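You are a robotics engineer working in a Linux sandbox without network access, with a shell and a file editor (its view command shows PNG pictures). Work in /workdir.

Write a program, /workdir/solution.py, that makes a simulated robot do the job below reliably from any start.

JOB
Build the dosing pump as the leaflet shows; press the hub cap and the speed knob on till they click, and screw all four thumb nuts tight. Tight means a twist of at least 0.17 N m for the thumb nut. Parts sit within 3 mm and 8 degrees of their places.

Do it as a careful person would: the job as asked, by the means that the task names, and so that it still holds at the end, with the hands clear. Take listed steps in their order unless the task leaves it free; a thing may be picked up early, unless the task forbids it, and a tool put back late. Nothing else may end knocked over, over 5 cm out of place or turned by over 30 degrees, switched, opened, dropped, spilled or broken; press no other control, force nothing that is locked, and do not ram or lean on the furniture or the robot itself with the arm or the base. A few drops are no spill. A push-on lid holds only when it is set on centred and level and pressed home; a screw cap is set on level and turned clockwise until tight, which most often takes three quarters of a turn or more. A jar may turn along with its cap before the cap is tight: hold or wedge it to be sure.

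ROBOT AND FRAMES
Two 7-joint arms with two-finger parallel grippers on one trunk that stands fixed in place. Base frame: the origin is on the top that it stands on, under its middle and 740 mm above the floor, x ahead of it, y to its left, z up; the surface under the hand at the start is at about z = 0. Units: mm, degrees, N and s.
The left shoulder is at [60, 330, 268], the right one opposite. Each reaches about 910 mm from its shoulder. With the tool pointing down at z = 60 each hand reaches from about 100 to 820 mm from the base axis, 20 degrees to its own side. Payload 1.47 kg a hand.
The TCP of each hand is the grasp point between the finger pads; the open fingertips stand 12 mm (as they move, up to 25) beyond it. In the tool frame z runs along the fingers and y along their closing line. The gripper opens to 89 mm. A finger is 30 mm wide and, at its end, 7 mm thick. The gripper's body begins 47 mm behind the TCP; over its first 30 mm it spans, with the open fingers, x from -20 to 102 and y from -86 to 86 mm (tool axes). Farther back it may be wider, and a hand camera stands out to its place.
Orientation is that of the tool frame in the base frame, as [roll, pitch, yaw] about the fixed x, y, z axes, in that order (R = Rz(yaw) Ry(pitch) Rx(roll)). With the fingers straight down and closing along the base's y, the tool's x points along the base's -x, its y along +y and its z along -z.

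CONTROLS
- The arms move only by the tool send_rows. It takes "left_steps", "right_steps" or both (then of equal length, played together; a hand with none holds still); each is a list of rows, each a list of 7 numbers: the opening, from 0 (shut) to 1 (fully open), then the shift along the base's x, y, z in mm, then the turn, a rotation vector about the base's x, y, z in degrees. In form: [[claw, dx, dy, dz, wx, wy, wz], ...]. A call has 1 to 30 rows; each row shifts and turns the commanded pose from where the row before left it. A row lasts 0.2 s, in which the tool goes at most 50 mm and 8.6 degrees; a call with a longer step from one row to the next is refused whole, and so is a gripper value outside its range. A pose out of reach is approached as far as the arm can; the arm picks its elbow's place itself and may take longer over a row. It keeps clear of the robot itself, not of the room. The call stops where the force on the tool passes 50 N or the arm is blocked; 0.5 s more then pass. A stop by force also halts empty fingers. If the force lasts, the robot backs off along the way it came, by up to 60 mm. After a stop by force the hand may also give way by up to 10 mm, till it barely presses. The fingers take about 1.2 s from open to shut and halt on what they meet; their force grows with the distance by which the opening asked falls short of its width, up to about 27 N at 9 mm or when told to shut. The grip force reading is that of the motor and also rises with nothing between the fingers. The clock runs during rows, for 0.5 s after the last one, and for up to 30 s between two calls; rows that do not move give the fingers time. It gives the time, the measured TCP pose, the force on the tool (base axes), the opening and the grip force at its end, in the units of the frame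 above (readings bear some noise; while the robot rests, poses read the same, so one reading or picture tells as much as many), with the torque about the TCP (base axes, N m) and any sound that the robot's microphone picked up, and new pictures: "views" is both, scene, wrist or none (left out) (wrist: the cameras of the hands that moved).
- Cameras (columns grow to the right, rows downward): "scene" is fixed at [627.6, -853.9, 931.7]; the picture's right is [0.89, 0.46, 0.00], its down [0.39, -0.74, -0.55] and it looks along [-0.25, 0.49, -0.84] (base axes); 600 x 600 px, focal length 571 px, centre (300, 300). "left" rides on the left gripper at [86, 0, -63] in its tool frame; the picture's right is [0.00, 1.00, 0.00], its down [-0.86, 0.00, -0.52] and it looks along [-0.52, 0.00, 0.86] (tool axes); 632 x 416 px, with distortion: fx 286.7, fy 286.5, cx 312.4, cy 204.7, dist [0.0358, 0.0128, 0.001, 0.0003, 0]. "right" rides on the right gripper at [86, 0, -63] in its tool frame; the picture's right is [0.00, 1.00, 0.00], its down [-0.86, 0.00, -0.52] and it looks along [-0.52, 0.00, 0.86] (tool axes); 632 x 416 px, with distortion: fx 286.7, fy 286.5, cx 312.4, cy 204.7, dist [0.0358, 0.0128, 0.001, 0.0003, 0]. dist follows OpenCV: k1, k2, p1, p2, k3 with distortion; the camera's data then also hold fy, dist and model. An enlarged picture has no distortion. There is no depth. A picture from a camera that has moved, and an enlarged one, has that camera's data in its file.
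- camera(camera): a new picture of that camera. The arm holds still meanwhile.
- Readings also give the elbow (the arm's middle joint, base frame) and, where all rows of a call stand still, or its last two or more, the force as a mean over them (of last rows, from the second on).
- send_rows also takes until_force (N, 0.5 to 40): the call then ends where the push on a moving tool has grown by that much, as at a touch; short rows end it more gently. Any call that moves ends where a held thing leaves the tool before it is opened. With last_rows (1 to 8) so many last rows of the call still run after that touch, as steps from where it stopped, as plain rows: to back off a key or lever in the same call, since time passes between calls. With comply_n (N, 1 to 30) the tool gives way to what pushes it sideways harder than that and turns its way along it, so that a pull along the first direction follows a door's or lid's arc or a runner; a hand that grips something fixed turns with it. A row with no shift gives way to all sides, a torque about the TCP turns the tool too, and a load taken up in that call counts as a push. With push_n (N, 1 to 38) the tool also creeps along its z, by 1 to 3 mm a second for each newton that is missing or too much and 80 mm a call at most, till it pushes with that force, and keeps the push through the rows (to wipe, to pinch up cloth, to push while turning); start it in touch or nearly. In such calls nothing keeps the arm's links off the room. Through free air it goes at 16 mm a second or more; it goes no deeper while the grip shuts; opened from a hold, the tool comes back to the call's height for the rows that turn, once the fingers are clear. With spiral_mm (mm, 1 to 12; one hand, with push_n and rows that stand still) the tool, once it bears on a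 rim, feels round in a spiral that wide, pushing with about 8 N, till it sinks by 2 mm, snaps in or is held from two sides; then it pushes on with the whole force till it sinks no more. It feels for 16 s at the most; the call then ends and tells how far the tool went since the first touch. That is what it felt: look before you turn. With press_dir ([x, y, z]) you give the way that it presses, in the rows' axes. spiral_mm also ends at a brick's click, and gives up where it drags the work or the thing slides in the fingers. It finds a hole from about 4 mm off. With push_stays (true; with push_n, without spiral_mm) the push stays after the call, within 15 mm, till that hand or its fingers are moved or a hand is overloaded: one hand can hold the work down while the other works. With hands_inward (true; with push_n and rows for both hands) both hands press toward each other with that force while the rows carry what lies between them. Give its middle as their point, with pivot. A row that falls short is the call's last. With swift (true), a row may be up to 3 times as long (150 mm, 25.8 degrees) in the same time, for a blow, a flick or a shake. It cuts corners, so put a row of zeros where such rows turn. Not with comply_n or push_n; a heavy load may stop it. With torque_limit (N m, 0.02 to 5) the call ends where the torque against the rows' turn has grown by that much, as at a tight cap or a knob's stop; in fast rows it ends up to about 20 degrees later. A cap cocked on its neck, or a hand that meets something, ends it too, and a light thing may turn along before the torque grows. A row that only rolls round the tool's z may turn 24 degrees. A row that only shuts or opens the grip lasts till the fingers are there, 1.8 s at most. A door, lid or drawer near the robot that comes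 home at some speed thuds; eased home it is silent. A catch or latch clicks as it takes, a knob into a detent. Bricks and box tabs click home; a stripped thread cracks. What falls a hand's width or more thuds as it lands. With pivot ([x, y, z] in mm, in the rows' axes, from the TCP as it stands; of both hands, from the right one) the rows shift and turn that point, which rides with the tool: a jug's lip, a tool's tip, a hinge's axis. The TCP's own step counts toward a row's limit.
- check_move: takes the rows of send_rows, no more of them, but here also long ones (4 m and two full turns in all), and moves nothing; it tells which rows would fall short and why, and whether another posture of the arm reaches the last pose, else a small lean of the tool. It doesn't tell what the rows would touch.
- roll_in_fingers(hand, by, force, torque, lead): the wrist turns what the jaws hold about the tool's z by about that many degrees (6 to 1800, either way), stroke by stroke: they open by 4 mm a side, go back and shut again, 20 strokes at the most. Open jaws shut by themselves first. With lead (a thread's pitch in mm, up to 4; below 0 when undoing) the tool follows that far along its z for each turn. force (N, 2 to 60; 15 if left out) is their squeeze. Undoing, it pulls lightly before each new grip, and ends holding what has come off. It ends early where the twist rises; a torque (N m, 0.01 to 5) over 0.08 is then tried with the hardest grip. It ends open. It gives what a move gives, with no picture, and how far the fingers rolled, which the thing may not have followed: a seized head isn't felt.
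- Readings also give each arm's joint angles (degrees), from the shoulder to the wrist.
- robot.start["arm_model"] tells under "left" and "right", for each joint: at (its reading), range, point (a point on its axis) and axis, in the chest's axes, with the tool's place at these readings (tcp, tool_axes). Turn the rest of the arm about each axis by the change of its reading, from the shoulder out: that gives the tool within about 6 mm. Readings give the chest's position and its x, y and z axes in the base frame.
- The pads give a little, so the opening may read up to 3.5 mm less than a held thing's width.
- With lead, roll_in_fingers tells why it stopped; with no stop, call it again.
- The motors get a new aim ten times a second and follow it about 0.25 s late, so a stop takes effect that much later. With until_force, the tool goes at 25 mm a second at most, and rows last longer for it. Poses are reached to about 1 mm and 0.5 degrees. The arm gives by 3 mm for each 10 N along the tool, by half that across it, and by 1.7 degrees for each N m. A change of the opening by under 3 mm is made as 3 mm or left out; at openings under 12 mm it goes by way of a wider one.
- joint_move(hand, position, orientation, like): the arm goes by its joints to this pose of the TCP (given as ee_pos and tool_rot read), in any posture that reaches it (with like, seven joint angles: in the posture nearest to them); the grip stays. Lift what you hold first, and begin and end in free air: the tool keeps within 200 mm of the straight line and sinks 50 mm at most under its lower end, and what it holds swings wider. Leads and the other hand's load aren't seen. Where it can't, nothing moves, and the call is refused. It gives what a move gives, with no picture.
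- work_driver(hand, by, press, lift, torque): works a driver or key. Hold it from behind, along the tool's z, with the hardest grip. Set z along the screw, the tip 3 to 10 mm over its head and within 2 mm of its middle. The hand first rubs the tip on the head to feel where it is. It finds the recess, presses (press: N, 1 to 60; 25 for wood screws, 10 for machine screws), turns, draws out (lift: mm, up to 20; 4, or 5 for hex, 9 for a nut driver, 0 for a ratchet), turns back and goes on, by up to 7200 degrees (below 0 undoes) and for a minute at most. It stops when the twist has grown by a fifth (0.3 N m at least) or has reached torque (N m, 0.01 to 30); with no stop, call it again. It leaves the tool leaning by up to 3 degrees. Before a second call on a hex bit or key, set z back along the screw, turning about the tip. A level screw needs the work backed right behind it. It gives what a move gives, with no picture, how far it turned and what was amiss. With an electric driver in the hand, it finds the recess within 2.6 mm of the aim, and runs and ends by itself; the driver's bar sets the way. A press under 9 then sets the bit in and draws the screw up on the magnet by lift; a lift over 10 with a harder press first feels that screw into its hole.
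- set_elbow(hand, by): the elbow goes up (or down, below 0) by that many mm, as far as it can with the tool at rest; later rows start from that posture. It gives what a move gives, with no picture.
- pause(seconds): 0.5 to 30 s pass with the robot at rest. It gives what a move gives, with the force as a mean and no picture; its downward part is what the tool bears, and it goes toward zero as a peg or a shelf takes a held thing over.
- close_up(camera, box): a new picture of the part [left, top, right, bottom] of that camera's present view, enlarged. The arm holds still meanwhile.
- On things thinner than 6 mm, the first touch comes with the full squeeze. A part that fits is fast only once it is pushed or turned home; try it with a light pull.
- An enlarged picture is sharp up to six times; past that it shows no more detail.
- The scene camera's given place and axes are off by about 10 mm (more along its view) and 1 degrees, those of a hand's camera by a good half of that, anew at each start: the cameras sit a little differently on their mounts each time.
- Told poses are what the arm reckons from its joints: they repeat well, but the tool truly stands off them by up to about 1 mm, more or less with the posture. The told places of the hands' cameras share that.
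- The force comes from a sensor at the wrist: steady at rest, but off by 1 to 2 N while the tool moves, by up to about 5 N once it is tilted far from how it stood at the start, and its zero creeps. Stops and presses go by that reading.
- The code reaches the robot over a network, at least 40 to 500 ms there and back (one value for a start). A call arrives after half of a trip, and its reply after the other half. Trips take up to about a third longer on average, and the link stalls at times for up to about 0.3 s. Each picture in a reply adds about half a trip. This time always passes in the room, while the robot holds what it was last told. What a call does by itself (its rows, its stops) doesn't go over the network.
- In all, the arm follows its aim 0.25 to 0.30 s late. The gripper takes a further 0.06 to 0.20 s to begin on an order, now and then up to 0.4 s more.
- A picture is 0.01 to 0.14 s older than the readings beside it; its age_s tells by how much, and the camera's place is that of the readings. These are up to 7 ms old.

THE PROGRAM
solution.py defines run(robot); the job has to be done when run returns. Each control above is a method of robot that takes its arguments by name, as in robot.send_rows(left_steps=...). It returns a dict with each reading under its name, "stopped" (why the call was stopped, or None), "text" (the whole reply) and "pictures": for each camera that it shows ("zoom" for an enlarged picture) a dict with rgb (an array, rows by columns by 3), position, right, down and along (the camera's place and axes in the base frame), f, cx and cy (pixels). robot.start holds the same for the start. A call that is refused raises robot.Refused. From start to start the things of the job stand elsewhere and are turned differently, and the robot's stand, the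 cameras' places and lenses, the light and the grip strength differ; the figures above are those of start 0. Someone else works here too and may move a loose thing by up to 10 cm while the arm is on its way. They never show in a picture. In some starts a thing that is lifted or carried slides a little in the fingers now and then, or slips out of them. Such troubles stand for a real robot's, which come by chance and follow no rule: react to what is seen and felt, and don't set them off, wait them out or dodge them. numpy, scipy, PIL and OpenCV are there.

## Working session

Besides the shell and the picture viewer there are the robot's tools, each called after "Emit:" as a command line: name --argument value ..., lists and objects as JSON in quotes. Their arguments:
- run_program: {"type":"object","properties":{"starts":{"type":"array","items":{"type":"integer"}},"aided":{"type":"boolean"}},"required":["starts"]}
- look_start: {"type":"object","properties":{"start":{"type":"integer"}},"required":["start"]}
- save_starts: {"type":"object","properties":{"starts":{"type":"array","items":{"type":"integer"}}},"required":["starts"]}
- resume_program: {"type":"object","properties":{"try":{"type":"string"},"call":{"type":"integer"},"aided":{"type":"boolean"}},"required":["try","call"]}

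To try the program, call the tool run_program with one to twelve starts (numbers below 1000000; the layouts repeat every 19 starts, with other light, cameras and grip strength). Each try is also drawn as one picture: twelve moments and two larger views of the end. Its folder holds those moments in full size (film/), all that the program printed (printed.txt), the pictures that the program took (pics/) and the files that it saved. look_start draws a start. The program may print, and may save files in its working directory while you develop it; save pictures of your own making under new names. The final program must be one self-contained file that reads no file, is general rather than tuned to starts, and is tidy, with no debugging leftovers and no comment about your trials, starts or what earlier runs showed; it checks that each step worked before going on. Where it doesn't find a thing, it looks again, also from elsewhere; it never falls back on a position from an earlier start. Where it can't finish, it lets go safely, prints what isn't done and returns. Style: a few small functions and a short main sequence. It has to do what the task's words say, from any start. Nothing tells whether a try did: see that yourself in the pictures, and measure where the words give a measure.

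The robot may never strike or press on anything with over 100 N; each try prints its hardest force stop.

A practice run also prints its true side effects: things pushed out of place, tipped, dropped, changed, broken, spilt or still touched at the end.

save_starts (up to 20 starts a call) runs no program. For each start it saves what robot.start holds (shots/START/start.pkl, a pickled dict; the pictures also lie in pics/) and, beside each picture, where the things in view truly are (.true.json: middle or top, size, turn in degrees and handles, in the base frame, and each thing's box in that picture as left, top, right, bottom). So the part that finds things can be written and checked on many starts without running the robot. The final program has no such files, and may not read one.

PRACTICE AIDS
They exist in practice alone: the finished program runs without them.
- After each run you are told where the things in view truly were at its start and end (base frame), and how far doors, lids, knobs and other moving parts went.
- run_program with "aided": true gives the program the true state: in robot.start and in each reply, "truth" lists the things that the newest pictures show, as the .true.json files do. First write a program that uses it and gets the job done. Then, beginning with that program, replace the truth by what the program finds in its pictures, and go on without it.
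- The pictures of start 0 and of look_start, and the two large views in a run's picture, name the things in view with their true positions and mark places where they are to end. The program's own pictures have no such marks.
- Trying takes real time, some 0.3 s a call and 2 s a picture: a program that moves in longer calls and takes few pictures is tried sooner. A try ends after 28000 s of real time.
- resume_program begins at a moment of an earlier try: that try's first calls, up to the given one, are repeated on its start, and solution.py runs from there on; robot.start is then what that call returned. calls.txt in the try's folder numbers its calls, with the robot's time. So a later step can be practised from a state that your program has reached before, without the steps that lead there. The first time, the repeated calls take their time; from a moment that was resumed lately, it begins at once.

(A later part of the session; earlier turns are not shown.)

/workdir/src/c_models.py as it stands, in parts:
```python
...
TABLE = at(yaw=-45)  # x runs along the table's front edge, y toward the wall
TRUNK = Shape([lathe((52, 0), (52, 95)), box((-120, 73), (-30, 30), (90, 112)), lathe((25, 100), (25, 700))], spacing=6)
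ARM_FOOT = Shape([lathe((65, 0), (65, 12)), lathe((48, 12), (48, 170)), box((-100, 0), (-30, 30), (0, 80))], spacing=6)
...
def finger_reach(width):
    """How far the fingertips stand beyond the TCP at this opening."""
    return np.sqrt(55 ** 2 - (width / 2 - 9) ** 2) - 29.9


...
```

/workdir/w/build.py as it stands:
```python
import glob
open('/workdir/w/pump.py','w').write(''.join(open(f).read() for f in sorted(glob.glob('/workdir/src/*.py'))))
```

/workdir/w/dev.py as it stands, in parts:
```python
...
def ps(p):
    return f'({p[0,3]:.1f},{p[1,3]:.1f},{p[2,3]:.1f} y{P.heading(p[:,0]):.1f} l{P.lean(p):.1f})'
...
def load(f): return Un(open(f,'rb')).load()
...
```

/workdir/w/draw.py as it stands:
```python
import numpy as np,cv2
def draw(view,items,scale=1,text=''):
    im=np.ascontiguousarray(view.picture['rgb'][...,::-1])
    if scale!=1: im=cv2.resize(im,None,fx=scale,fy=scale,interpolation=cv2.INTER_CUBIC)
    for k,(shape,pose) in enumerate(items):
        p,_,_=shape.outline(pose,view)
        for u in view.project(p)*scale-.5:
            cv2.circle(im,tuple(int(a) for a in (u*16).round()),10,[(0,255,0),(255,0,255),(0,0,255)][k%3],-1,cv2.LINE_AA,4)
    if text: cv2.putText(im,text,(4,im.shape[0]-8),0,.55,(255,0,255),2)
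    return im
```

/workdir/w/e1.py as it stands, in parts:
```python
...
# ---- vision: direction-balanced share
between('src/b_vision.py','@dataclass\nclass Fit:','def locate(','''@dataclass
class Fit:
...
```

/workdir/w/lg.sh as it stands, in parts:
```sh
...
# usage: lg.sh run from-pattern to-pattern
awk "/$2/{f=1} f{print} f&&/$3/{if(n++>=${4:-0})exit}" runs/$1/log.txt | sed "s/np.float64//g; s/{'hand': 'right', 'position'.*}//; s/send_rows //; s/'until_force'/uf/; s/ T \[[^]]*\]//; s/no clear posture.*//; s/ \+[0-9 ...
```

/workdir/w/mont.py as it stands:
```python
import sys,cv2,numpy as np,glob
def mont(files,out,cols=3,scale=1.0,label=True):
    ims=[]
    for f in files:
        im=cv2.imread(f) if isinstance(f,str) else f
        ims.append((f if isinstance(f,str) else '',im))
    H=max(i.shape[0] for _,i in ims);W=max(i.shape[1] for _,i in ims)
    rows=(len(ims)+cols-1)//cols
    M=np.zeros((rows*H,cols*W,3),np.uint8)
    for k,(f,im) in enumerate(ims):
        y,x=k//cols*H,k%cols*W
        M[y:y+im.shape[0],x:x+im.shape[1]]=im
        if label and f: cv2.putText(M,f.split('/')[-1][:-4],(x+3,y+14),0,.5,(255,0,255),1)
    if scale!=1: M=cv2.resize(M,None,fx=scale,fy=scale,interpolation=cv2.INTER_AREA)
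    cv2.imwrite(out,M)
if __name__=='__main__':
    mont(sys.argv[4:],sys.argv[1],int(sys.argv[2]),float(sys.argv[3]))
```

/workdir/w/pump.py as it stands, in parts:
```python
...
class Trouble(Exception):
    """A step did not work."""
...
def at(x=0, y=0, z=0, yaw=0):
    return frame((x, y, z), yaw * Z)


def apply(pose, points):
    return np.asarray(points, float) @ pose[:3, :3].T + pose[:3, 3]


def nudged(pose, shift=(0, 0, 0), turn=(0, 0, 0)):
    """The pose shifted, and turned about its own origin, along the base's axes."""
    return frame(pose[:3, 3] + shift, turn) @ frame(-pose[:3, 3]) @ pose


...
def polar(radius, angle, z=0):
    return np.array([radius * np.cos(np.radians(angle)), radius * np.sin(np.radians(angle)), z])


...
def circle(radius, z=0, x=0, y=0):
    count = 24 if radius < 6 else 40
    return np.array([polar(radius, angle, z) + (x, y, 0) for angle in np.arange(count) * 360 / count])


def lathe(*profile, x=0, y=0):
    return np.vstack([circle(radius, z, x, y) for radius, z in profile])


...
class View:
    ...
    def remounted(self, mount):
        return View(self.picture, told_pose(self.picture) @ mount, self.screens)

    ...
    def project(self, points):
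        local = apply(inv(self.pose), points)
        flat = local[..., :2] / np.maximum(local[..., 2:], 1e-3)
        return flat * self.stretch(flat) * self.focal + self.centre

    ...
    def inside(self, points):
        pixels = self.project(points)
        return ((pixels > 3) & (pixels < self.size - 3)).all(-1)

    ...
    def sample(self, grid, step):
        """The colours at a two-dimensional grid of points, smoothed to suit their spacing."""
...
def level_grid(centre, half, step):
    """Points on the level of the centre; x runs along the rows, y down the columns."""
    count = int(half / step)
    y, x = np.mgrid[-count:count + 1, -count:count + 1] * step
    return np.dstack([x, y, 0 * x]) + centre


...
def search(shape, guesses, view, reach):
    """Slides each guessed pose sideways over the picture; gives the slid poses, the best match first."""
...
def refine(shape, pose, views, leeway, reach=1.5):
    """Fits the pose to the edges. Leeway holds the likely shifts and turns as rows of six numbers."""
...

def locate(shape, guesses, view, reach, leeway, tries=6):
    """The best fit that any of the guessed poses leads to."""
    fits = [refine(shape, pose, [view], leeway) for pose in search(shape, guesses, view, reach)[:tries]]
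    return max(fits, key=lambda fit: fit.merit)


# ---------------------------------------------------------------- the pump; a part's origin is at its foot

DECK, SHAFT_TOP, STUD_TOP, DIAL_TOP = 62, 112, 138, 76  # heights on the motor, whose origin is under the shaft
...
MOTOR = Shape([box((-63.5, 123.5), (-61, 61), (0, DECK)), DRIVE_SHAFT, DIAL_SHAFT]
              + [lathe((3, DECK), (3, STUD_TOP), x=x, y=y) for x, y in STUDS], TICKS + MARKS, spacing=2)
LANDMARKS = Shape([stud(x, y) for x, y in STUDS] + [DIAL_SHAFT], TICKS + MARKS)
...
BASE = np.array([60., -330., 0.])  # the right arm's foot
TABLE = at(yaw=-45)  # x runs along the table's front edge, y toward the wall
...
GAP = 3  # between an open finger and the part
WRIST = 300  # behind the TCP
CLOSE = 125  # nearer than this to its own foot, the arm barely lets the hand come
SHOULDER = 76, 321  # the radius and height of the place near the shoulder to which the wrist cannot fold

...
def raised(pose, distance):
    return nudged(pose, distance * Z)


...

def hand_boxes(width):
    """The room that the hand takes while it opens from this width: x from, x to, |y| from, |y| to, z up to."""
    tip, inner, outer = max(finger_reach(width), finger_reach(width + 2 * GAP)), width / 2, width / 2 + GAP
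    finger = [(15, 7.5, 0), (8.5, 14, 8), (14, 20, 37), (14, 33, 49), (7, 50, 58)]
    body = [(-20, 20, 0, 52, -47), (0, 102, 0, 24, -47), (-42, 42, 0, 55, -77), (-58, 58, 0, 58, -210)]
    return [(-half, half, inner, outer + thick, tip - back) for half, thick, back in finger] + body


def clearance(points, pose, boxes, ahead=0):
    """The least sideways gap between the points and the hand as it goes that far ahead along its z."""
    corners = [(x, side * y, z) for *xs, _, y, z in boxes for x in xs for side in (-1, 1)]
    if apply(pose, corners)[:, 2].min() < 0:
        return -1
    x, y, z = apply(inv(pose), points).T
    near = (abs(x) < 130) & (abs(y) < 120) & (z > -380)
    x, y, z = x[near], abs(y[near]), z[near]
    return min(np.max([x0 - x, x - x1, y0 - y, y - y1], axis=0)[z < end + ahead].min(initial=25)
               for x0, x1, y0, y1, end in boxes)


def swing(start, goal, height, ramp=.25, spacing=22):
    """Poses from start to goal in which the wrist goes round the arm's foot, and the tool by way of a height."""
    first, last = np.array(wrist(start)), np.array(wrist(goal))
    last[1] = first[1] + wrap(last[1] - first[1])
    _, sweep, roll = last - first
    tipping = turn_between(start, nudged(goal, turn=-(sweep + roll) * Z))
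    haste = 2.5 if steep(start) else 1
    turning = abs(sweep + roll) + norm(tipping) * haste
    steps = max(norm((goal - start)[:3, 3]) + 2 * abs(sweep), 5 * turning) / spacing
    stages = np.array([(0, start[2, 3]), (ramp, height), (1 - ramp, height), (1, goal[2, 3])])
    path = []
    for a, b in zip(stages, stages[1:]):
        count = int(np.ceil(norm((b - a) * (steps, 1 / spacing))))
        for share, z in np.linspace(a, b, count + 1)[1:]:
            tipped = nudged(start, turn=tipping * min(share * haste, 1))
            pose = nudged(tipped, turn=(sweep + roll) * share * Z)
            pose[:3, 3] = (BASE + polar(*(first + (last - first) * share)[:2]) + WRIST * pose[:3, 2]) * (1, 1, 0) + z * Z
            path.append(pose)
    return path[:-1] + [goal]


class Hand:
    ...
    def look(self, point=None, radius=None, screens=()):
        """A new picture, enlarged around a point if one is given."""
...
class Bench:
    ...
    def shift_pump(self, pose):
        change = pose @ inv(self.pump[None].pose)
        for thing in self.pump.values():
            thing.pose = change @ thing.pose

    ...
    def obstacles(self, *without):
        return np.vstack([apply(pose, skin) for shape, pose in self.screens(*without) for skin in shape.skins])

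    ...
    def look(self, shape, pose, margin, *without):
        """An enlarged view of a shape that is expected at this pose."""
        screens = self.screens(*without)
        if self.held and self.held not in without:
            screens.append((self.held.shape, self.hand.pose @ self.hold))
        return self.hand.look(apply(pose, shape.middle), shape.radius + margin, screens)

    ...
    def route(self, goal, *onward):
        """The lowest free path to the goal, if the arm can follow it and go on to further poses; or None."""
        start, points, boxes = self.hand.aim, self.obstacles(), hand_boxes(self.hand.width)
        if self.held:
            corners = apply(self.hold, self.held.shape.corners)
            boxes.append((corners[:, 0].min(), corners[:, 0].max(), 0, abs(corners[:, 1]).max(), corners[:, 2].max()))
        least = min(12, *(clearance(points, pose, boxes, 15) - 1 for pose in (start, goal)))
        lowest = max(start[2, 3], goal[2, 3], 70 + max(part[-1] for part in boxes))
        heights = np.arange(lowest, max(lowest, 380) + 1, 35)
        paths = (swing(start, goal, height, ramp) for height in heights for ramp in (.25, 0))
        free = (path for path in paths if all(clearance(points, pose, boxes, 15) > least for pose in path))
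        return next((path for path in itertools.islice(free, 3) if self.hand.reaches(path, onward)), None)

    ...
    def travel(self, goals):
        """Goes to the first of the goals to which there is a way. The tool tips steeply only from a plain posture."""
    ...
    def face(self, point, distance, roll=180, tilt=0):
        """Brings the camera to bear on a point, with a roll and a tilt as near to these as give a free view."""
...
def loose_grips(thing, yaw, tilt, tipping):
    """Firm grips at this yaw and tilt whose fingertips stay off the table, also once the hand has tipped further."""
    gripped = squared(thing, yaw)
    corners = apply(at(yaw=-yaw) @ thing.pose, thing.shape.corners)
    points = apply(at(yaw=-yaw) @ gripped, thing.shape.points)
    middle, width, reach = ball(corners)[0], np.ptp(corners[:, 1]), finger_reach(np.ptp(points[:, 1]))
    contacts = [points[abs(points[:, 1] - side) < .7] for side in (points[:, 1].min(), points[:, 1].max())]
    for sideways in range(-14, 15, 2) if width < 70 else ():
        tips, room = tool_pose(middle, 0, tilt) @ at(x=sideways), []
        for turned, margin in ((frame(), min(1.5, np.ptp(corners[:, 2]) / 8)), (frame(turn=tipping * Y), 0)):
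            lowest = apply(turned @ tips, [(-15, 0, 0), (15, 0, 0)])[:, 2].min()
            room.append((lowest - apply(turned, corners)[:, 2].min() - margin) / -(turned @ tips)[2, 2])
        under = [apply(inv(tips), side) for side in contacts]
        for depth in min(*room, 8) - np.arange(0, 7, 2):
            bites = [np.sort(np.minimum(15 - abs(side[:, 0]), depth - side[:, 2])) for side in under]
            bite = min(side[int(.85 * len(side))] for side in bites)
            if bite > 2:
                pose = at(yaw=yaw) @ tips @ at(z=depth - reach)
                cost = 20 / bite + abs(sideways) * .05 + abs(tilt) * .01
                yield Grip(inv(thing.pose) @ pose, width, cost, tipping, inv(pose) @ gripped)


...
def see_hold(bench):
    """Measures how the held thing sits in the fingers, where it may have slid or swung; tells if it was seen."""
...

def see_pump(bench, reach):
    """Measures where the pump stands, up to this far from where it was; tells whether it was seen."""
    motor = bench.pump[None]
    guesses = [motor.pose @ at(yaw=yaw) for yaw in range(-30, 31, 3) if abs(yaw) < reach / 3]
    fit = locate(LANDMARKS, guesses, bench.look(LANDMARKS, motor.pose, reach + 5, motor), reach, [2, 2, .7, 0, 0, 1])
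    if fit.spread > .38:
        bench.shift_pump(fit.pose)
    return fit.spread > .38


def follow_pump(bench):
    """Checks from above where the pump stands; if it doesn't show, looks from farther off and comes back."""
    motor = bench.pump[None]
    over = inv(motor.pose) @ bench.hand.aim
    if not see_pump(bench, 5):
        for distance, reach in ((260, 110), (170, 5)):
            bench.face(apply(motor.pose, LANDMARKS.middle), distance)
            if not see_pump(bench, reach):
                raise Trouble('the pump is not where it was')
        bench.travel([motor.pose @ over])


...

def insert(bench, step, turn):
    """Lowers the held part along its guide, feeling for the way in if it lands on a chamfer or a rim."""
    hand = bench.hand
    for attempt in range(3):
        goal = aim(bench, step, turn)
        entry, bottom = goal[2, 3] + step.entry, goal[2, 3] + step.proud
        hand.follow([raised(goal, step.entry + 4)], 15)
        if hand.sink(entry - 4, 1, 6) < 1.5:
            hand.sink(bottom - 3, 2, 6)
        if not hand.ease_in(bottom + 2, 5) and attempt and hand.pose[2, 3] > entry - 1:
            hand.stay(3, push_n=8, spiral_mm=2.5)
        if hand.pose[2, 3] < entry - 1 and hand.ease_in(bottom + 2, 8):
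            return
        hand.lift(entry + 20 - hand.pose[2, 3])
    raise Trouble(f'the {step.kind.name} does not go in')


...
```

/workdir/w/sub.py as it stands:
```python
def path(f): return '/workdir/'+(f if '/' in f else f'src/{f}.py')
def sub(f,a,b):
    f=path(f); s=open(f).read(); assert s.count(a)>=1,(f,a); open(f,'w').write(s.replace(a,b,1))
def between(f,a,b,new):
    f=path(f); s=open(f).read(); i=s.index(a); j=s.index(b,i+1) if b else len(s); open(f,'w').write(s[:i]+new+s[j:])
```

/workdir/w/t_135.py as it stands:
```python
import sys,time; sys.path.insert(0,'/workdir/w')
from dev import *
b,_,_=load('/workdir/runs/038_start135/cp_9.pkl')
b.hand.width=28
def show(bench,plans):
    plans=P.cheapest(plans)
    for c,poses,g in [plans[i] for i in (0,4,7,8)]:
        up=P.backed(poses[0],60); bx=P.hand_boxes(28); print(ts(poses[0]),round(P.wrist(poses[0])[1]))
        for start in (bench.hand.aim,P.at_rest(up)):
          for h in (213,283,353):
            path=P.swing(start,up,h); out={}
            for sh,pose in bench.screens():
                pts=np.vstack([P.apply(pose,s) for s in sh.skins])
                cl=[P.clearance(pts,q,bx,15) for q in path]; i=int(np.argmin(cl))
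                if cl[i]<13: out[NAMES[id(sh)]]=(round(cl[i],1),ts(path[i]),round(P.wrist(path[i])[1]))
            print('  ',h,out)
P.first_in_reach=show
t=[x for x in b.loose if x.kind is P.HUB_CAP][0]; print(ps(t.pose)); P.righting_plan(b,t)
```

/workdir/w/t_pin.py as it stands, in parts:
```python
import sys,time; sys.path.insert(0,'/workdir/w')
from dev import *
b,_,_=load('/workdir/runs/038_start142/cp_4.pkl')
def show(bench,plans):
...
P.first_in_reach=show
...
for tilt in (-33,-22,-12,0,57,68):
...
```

View /workdir/runs/038_start135/film.png

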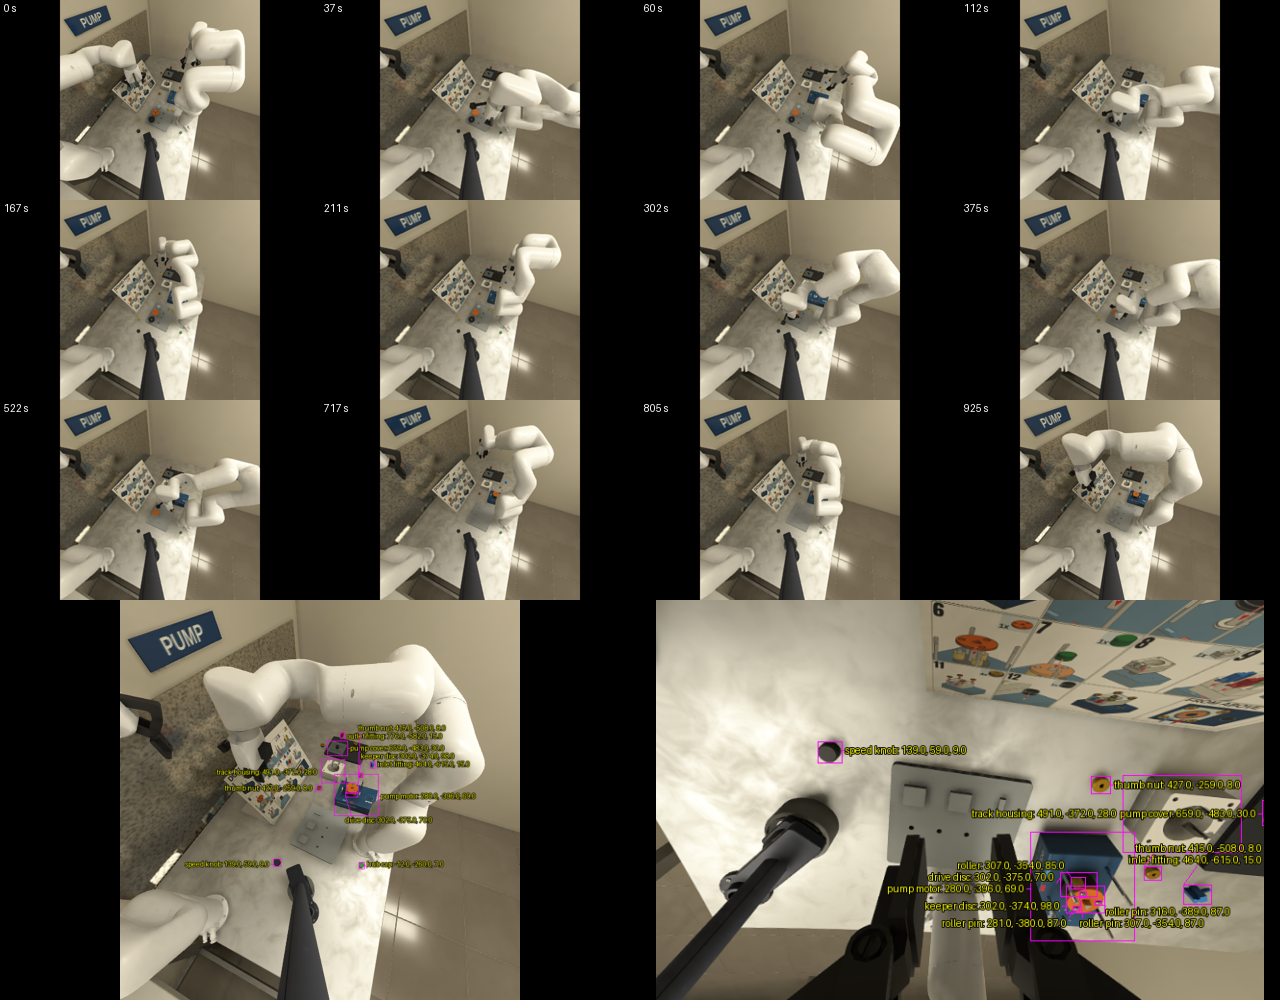

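```bash
cd /workdir && cat > /tmp/e2.py <<'E'
import sys; sys.path.insert(0,'/workdir/w')
from sub import *
# boxes with a back end
between('e_hand','def hand_boxes(width):','def swing(','''def hand_boxes(width):
    """The room that the hand takes as it comes in and opens from this width: ranges of x, of |y| and of z."""
    tip, inner, outer = max(finger_reach(width), finger_reach(width + 2 * GAP)), width / 2, width / 2 + GAP
    finger = [(15, 7.5, 0), (8.5, 14, 8), (14, 20, 37), (14, 33, 49), (7, 50, 58)]
    body = [(-20, 20, 0, 52, -220, -47), (0, 102, 0, 24, -220, -47), (-42, 42, 0, 55, -220, -77), (-58, 58, 0, 58, -380, -210)]
    return [(-half, half, inner, outer + thick, -220, tip - back) for half, thick, back in finger] + body


def clearance(points, pose, boxes, ahead=0):
    """The least sideways gap between the points and the hand as it goes that far ahead along its z."""
    corners = [(x, side * y, z) for *xs, _, y, _, z in boxes for x in xs for side in (-1, 1)]
    if apply(pose, corners)[:, 2].min() < 0:
        return -1
    x, y, z = apply(inv(pose), points).T
    near = (abs(x) < 130) & (abs(y) < 120)
    x, y, z = x[near], abs(y[near]), z[near]
    return min(np.max([x0 - x, x - x1, y0 - y, y - y1], axis=0)[(z > z0) & (z < z1 + ahead)].min(initial=25)
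               for x0, x1, y0, y1, z0, z1 in boxes)


''')
sub('g_bench',"abs(corners[:, 1]).max(), corners[:, 2].max()))","abs(corners[:, 1]).max(), -220, corners[:, 2].max()))")
sub('e_hand','''SHOULDER = 76''','''MAST = 100, 205  # the bearing of the mast from the arm's foot, and the radius at which the wrist passes it
SHOULDER = 76''')
sub('e_hand','''    path = []
    for a, b in zip(stages, stages[1:]):''','''    radii, path = [(0, first[0]), (1, last[0])], []
    if (first[1] - MAST[0]) * (last[1] - MAST[0]) < 0:
        radii.insert(1, ((MAST[0] - first[1]) / sweep, MAST[1]))
    for a, b in zip(stages, stages[1:]):''')
sub('e_hand','''            pose[:3, 3] = (BASE + polar(*(first + (last - first) * share)[:2]) + WRIST * pose[:3, 2]) * (1, 1, 0) + z * Z
''','''            place = BASE + polar(np.interp(share, *zip(*radii)), first[1] + sweep * share)
            pose[:3, 3] = (place + WRIST * pose[:3, 2]) * (1, 1, 0) + z * Z
''')
# bite
sub('i_handle','if bite > 2:','if bite > min(2, width / 10):')
sub('i_handle','cost = 20 / bite +','cost = 30 / (bite + 1.5) +')
# locate
between('b_vision','def locate(',None,'''def locate(shape, guesses, view, reach, leeway, tries=6):
    """The best fit that any of the guessed poses leads to; shaken once, lest it cling to a shadow's edge."""
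    fits = [refine(shape, pose, [view], leeway) for pose in search(shape, guesses, view, reach)[:tries]]
    best = max(fits, key=lambda fit: fit.merit)
    fits += [refine(shape, nudged(best.pose, polar(2.2, angle)), [view], leeway) for angle in range(0, 360, 60)]
    return max(fits, key=lambda fit: fit.merit)
''')
# pump
between('j_build','def see_pump(','def insert(','''def follow_pump(bench, shape, thing):
    """Measures from above where a piece of the pump stands. If the pump has been moved, finds it anew."""
    motor, leeway = bench.pump[None], [2, 2, .7, 0, 0, 1]
    marks = refine(LANDMARKS, motor.pose, [bench.look(LANDMARKS, motor.pose, 10, motor)], leeway)
    if marks.spread > .5:
        bench.shift_pump(marks.pose)
    piece = refine(shape, thing.pose, [bench.look(shape, thing.pose, 8, thing)], [1, 1, .2, 0, 0, 1])
    if max(marks.spread, piece.spread) > .4:
        return piece.pose
    bench.face(motor.middle, 260)
    fit = locate(MOTOR, [motor.pose @ at(yaw=yaw) for yaw in range(-30, 31, 2)], bench.hand.look(), 110, leeway)
    if fit.spread > .3:
        bench.shift_pump(fit.pose)
    raise Trouble('the pump is not where it was')


def aim(bench, step, turn):
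    """Holds the part over its seat and measures both; gives the tool's pose for the seated part."""
    seat = bench.seat(step) @ at(yaw=turn)
    bench.travel([raised(seat, max(step.entry + 45, STUD_TOP + 10 - seat[2, 3])) @ inv(bench.hold)])
    base = follow_pump(bench, step.guide, bench.pump[step.on])
    seen = see_hold(bench)
    goal = base @ step.seat @ at(yaw=turn) @ inv(bench.hold)
    if not seen or clearance(bench.obstacles(), raised(goal, 2.5), hand_boxes(bench.hand.width)) < -2:
        raise Trouble(f'the {step.kind.name} has shifted in the fingers')
    return goal


''')
sub('j_build','''    follow_pump(bench)
    return nudged''','''    follow_pump(bench, thing.shape, thing)
    return nudged''')
E
python3 /tmp/e2.py && python3 w/build.py && python3 w/t_135.py | sed 's/np.float64//g'; python3 w/t_pin.py | head -54 | awk 'NR%13<5'
```

```text
(-12.1,-259.8,0.1 y-0.1 l0.0)
(-16.9,-251.4,30.5 roll173 tilt-22.0 wr221) 127
   213 {'TRUNK': ((6.0), '(-8.4,-224.5,125.1 roll171 tilt-20.3 wr228)', 116)}
   283 {'TRUNK': ((8.1), '(-5.2,-223.6,156.4 roll171 tilt-20.1 wr225)', 114)}
   353 {'TRUNK': ((7.3), '(-9.3,-224.8,164.6 roll172 tilt-20.4 wr228)', 116)}
   213 {'TRUNK': ((-9.4), '(58.2,-138.8,213.0 roll177 tilt-11.4 wr250)', 89)}
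   283 {'TRUNK': ((-9.6), '(58.2,-138.8,283.0 roll177 tilt-11.4 wr250)', 89)}
   353 {'TRUNK': ((-9.4), '(58.2,-138.8,353.0 roll177 tilt-11.4 wr250)', 89)}
(-18.0,-249.5,30.5 roll173 tilt-22.0 wr223) 127
   213 {'TRUNK': ((5.6), '(-8.8,-223.3,125.1 roll172 tilt-20.3 wr229)', 116)}
   283 {'TRUNK': ((7.1), '(-5.5,-222.5,156.4 roll171 tilt-20.1 wr227)', 114)}
   353 {'TRUNK': ((6.7), '(-9.7,-223.5,164.6 roll172 tilt-20.4 wr230)', 116)}
   213 {'TRUNK': ((-9.3), '(58.4,-138.7,213.0 roll177 tilt-11.4 wr250)', 89)}
   283 {'TRUNK': ((-9.8), '(58.4,-138.7,283.0 roll177 tilt-11.4 wr250)', 89)}
   353 {'TRUNK': ((-9.3), '(58.4,-138.7,353.0 roll177 tilt-11.4 wr250)', 89)}
(-14.0,-252.5,30.5 roll166 tilt-22.0 wr213) 119
   213 {'TRUNK': ((8.3), '(-14.5,-229.3,96.7 roll167 tilt-21.5 wr230)', 115)}
   283 {'TRUNK': ((4.5), '(-15.3,-229.5,100.2 roll167 tilt-21.6 wr231)', 115)}
   353 {'TRUNK': ((4.9), '(-15.8,-229.6,102.8 roll167 tilt-21.7 wr231)', 116)}
   213 {'TRUNK': ((-10.3), '(45.3,-159.5,213.0 roll172 tilt-13.6 wr241)', 92)}
   283 {'TRUNK': ((-10.5), '(45.3,-159.5,283.0 roll172 tilt-13.6 wr241)', 92)}
   353 {'TRUNK': ((-8.9), '(53.1,-145.7,353.0 roll173 tilt-12.8 wr250)', 89)}
(-16.4,-255.4,30.8 roll180 tilt-33.0 wr270) 135
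   213 {'TRUNK': ((-12.2), '(10.7,-243.1,165.9 roll174 tilt-27.7 wr238)', 112), 'ARM_FOOT': ((6.0), '(23.0,-250.7,194.2 roll173 tilt-26.0 wr216)', 104)}
   283 {'TRUNK': ((-9.2), '(9.6,-242.6,207.3 roll175 tilt-27.9 wr240)', 112)}
   353 {'TRUNK': ((-11.0), '(8.7,-242.1,247.3 roll175 tilt-28.0 wr241)', 113)}
   213 {'TRUNK': ((-11.4), '(60.0,-161.8,213.0 roll180 tilt-15.5 wr248)', 90)}
   283 {'TRUNK': ((-12.3), '(60.0,-161.8,283.0 roll180 tilt-15.5 wr248)', 90)}
   353 {'TRUNK': ((-12.3), '(60.0,-161.8,353.0 roll180 tilt-15.5 wr248)', 90)}
(356.2,-607.6,4.5 y139.0 l90.0)
      11.9 (376.2,-584.5,30.2 roll253 tilt-22.0 wr425) w 8 tip 90 gc 11.7
      16.5 (368.0,-594.0,25.9 roll180 tilt-0.0 wr406) w 36 tip 0 gc 4.2
      17.8 (368.0,-594.0,26.4 roll270 tilt-0.0 wr406) w 8 tip 0 gc 5.4
      21.2 (374.1,-587.0,28.9 roll260 tilt-12.0 wr412) w 8 tip 0 gc 8.9
(354.4,-582.2,4.5 y49.0 l90.0)
      11.9 (377.5,-602.2,30.2 roll180 tilt-22.0 wr531) w 8 tip 90 gc 11.7
      16.6 (368.0,-594.0,25.9 roll270 tilt-0.0 wr406) w 36 tip 0 gc 4.2
      16.6 (368.0,-594.0,25.9 roll90 tilt-0.0 wr406) w 36 tip 0 gc 4.2
      19.4 (368.5,-593.4,29.9 roll72 tilt25.0 wr426) w 36 tip 0 gc 6.8
(121.3,-111.3,16.5 y22.0 l90.0)
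      16.6 (129.9,-127.3,37.9 roll131 tilt-0.0 wr214) w 36 tip 0 gc 4.3
      17.6 (128.0,-128.0,37.9 roll311 tilt-0.0 wr213) w 36 tip 0 gc 4.2
      18.1 (128.0,-128.0,38.4 roll221 tilt-0.0 wr213) w 8 tip 0 gc 5.4
      24.9 (127.6,-127.0,40.9 roll32 tilt12.0 wr265) w 8 tip 0 gc 9.5
(500.0,-432.0,4.5 y0.0 l90.0)
      12.3 (500.0,-462.5,30.2 roll119 tilt-22.0 wr504) w 8 tip 90 gc 11.7
      17.1 (496.0,-450.0,25.9 roll195 tilt-0.0 wr452) w 36 tip 0 gc 4.4
      17.9 (500.0,-450.0,26.4 roll105 tilt-0.0 wr456) w 8 tip 0 gc 5.4
      21.5 (500.0,-459.3,28.9 roll114 tilt-12.0 wr480) w 8 tip 0 gc 8.9
-33 -90 0 0 0
-33 0 0 4 7.364673156544093
```

```bash
cd /workdir && cat > w/t_mast.py <<'E'
import sys; sys.path.insert(0,'/workdir/w')
from dev import *
import mont
b,_,_=load('/workdir/runs/038_start135/cp_stock.pkl')
import glob
ims=[]
for f in sorted(glob.glob('/workdir/runs/038_start135/view00[0-3]*.pkl')):
    v=load(f)[0]
    if v.picture['rgb'].shape[1]!=632 or 'dist' not in v.picture: continue
    v=v.remounted(b.hand.mount); v.screens=[]
    if not v.inside(np.array([0,0,100.])): continue
    im=cv2.resize(v.picture['rgb'][...,::-1],None,fx=1.5,fy=1.5); im=np.clip(im.astype(float)**.7*5.3,0,255).astype(np.uint8)
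    for z in range(0,500,50):
        for p in P.circle(25,z):
            if (p-v.eye)@v.pose[:3,2]>30: cv2.circle(im,tuple((v.project(p)*1.5).astype(int).tolist()),1,(0,255,0),-1)
    ims.append(im); print(f,v.eye)
mont.mont(ims[:4],'/workdir/w/m1.png',2)
E
python3 w/t_mast.py
```

```text
/workdir/runs/038_start135/view0019.pkl [327.9  -59.81 402.8 ]
/workdir/runs/038_start135/view0022.pkl [195.35  47.12 382.7 ]
/workdir/runs/038_start135/view0025.pkl [102.36 -82.31 382.57]
```

View /workdir/w/m1.png

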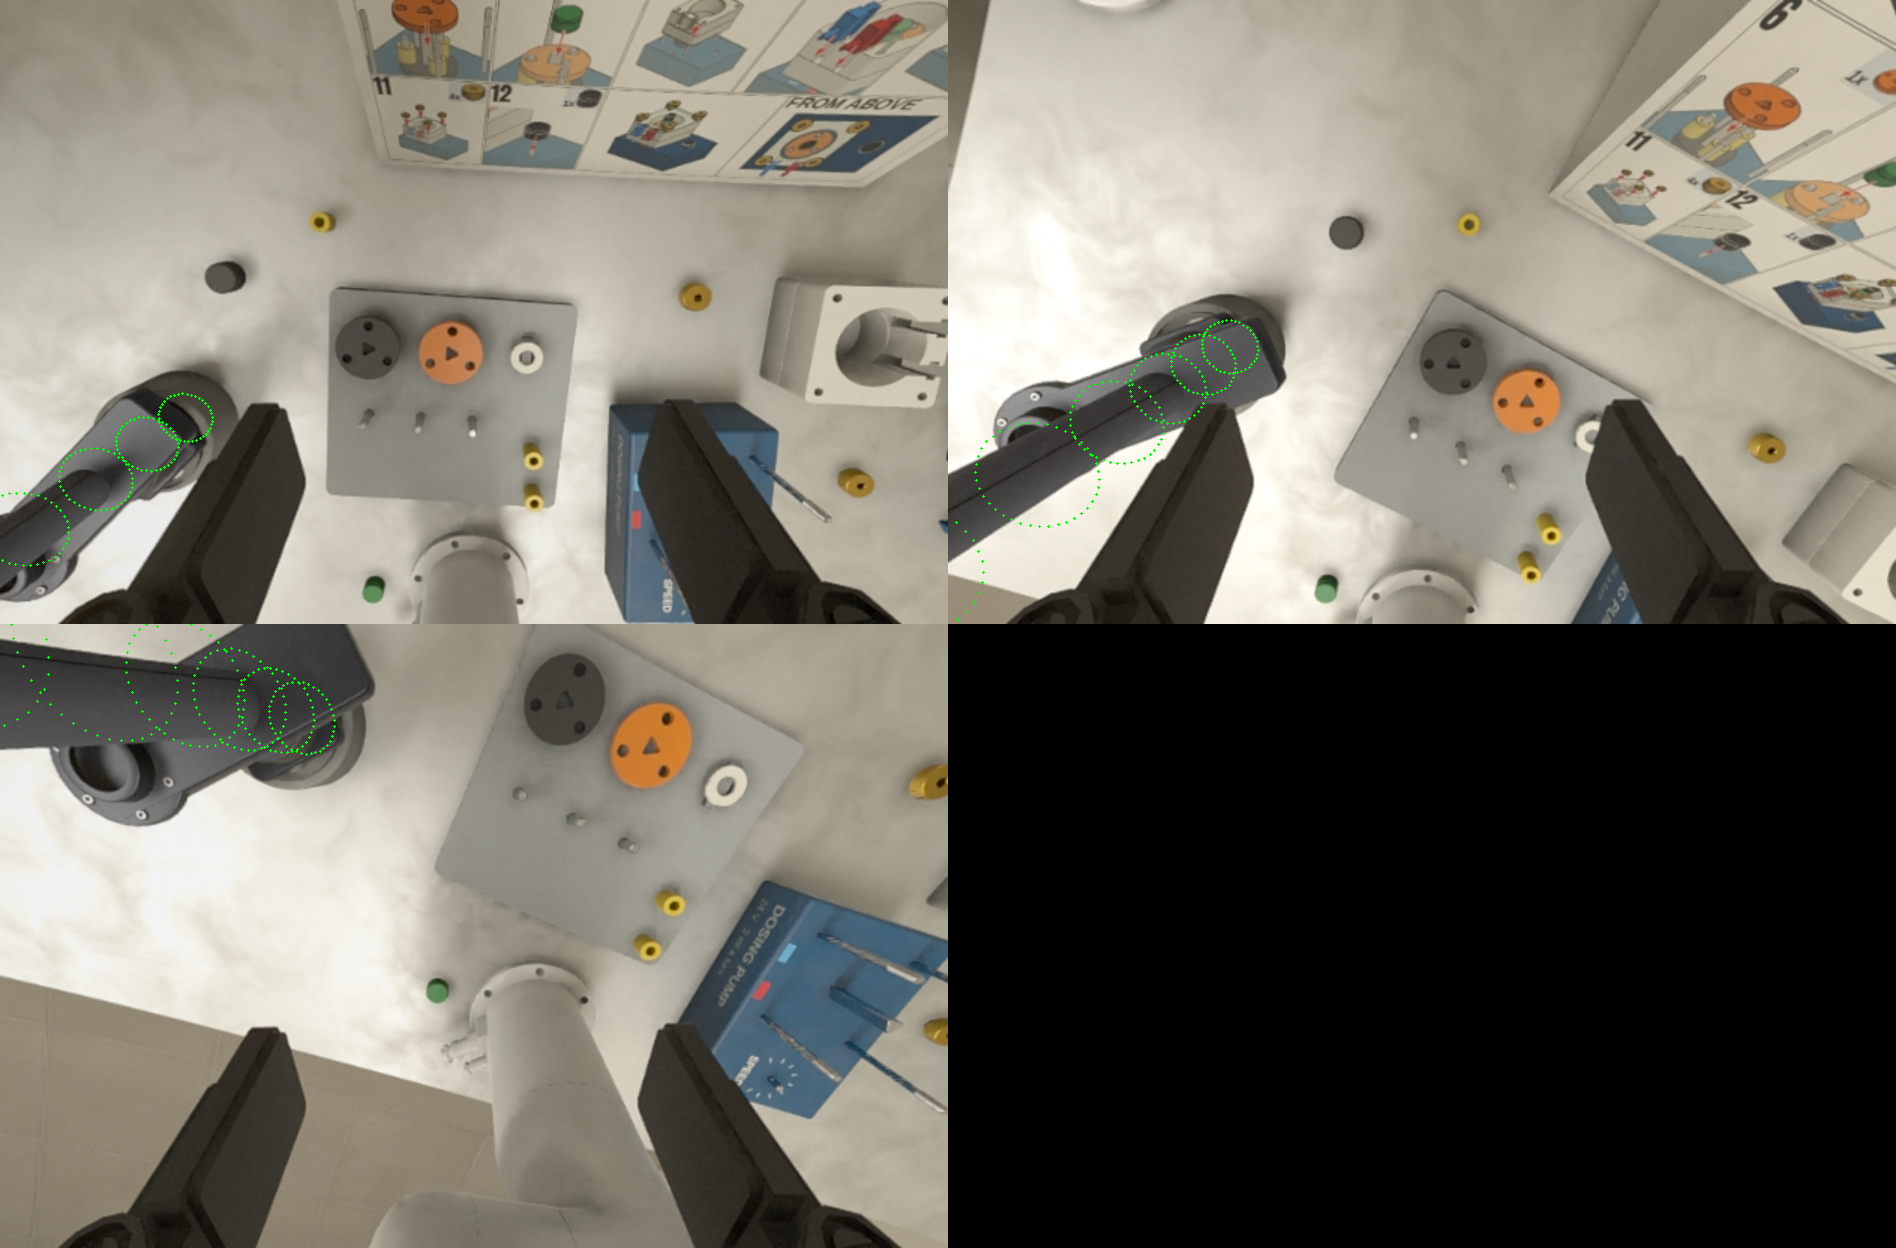

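```bash
cd /workdir && cat > /tmp/e3.py <<'E'
import sys; sys.path.insert(0,'/workdir/w')
from sub import *
sub('c_models','lathe((25, 100), (25, 700))','lathe((20, 100), (14, 700))')
sub('e_hand',"        radii.insert(1, ((MAST[0] - first[1]) / sweep, MAST[1]))\n","        radii[1:1] = sorted((np.clip((MAST[0] + side - first[1]) / sweep, .1, .9), MAST[1]) for side in (-15, 15))\n")
E
python3 /tmp/e3.py && python3 w/build.py && python3 w/t_135.py | sed 's/np.float64//g' | cut -c1-150
cat > w/t_fix.py <<'E'
import sys; sys.path.insert(0,'/workdir/w')
from dev import *
import mont
b,_,_=load('/workdir/runs/038_start142/cp_4.pkl')
tray=b.boards[0].pose; tray=min((tray,tray@P.at(yaw=180)),key=lambda p:-p[:,1]@P.TABLE[:,1]); print(ps(tray))
ims=[]
for n in (237,241):
    v=load(f'/workdir/runs/038_start142/view{n:04d}.pkl')[0]
    g=P.apply(tray,P.level_grid(np.array([0,0,20.]),125,.3))
    im=v.sample(g,.3)[...,::-1].astype(np.uint8).copy()
    for k in range(-120,121,10):
        c=int((k+125)/.3)
        cv2.line(im,(c,0),(c,8),(0,0,255)); cv2.line(im,(0,c),(8,c),(0,0,255))
        if k%20==0: cv2.putText(im,str(k),(c-10,20),0,.35,(0,0,255)); cv2.putText(im,str(k),(10,c+4),0,.35,(0,0,255))
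    ims.append(im)
mont.mont(ims,'/workdir/w/m1.png',2)
E
python3 w/t_fix.py
```

```text
(-12.1,-259.8,0.1 y-0.1 l0.0)
(-16.9,-251.4,30.5 roll173 tilt-22.0 wr221) 127
   213 {}
   283 {}
   353 {}
   213 {}
   283 {}
   353 {}
(-18.0,-249.5,30.5 roll173 tilt-22.0 wr223) 127
   213 {}
   283 {}
   353 {}
   213 {}
   283 {}
   353 {}
(-14.0,-252.5,30.5 roll166 tilt-22.0 wr213) 119
   213 {}
   283 {}
   353 {'TRUNK': ((12.1), '(-15.3,-230.8,102.8 roll167 tilt-21.7 wr230)', 116)}
   213 {}
   283 {'TRUNK': ((12.8), '(-14.7,-232.1,102.5 roll168 tilt-21.5 wr228)', 116)}
   353 {}
(-16.4,-255.4,30.8 roll180 tilt-33.0 wr270) 135
   213 {'ARM_FOOT': ((-4.9), '(22.7,-277.5,156.5 roll175 tilt-28.3 wr205)', 114)}
   283 {'ARM_FOOT': ((-5.0), '(22.7,-277.9,194.7 roll175 tilt-28.4 wr205)', 115)}
   353 {'ARM_FOOT': ((8.6), '(8.2,-261.3,186.8 roll177 tilt-29.8 wr234)', 121)}
   213 {'ARM_FOOT': ((12.6), '(18.5,-253.5,186.6 roll180 tilt-26.4 wr220)', 118)}
   283 {}
   353 {}
(187.7,-110.7,0.5 y-44.8 l0.0)
```

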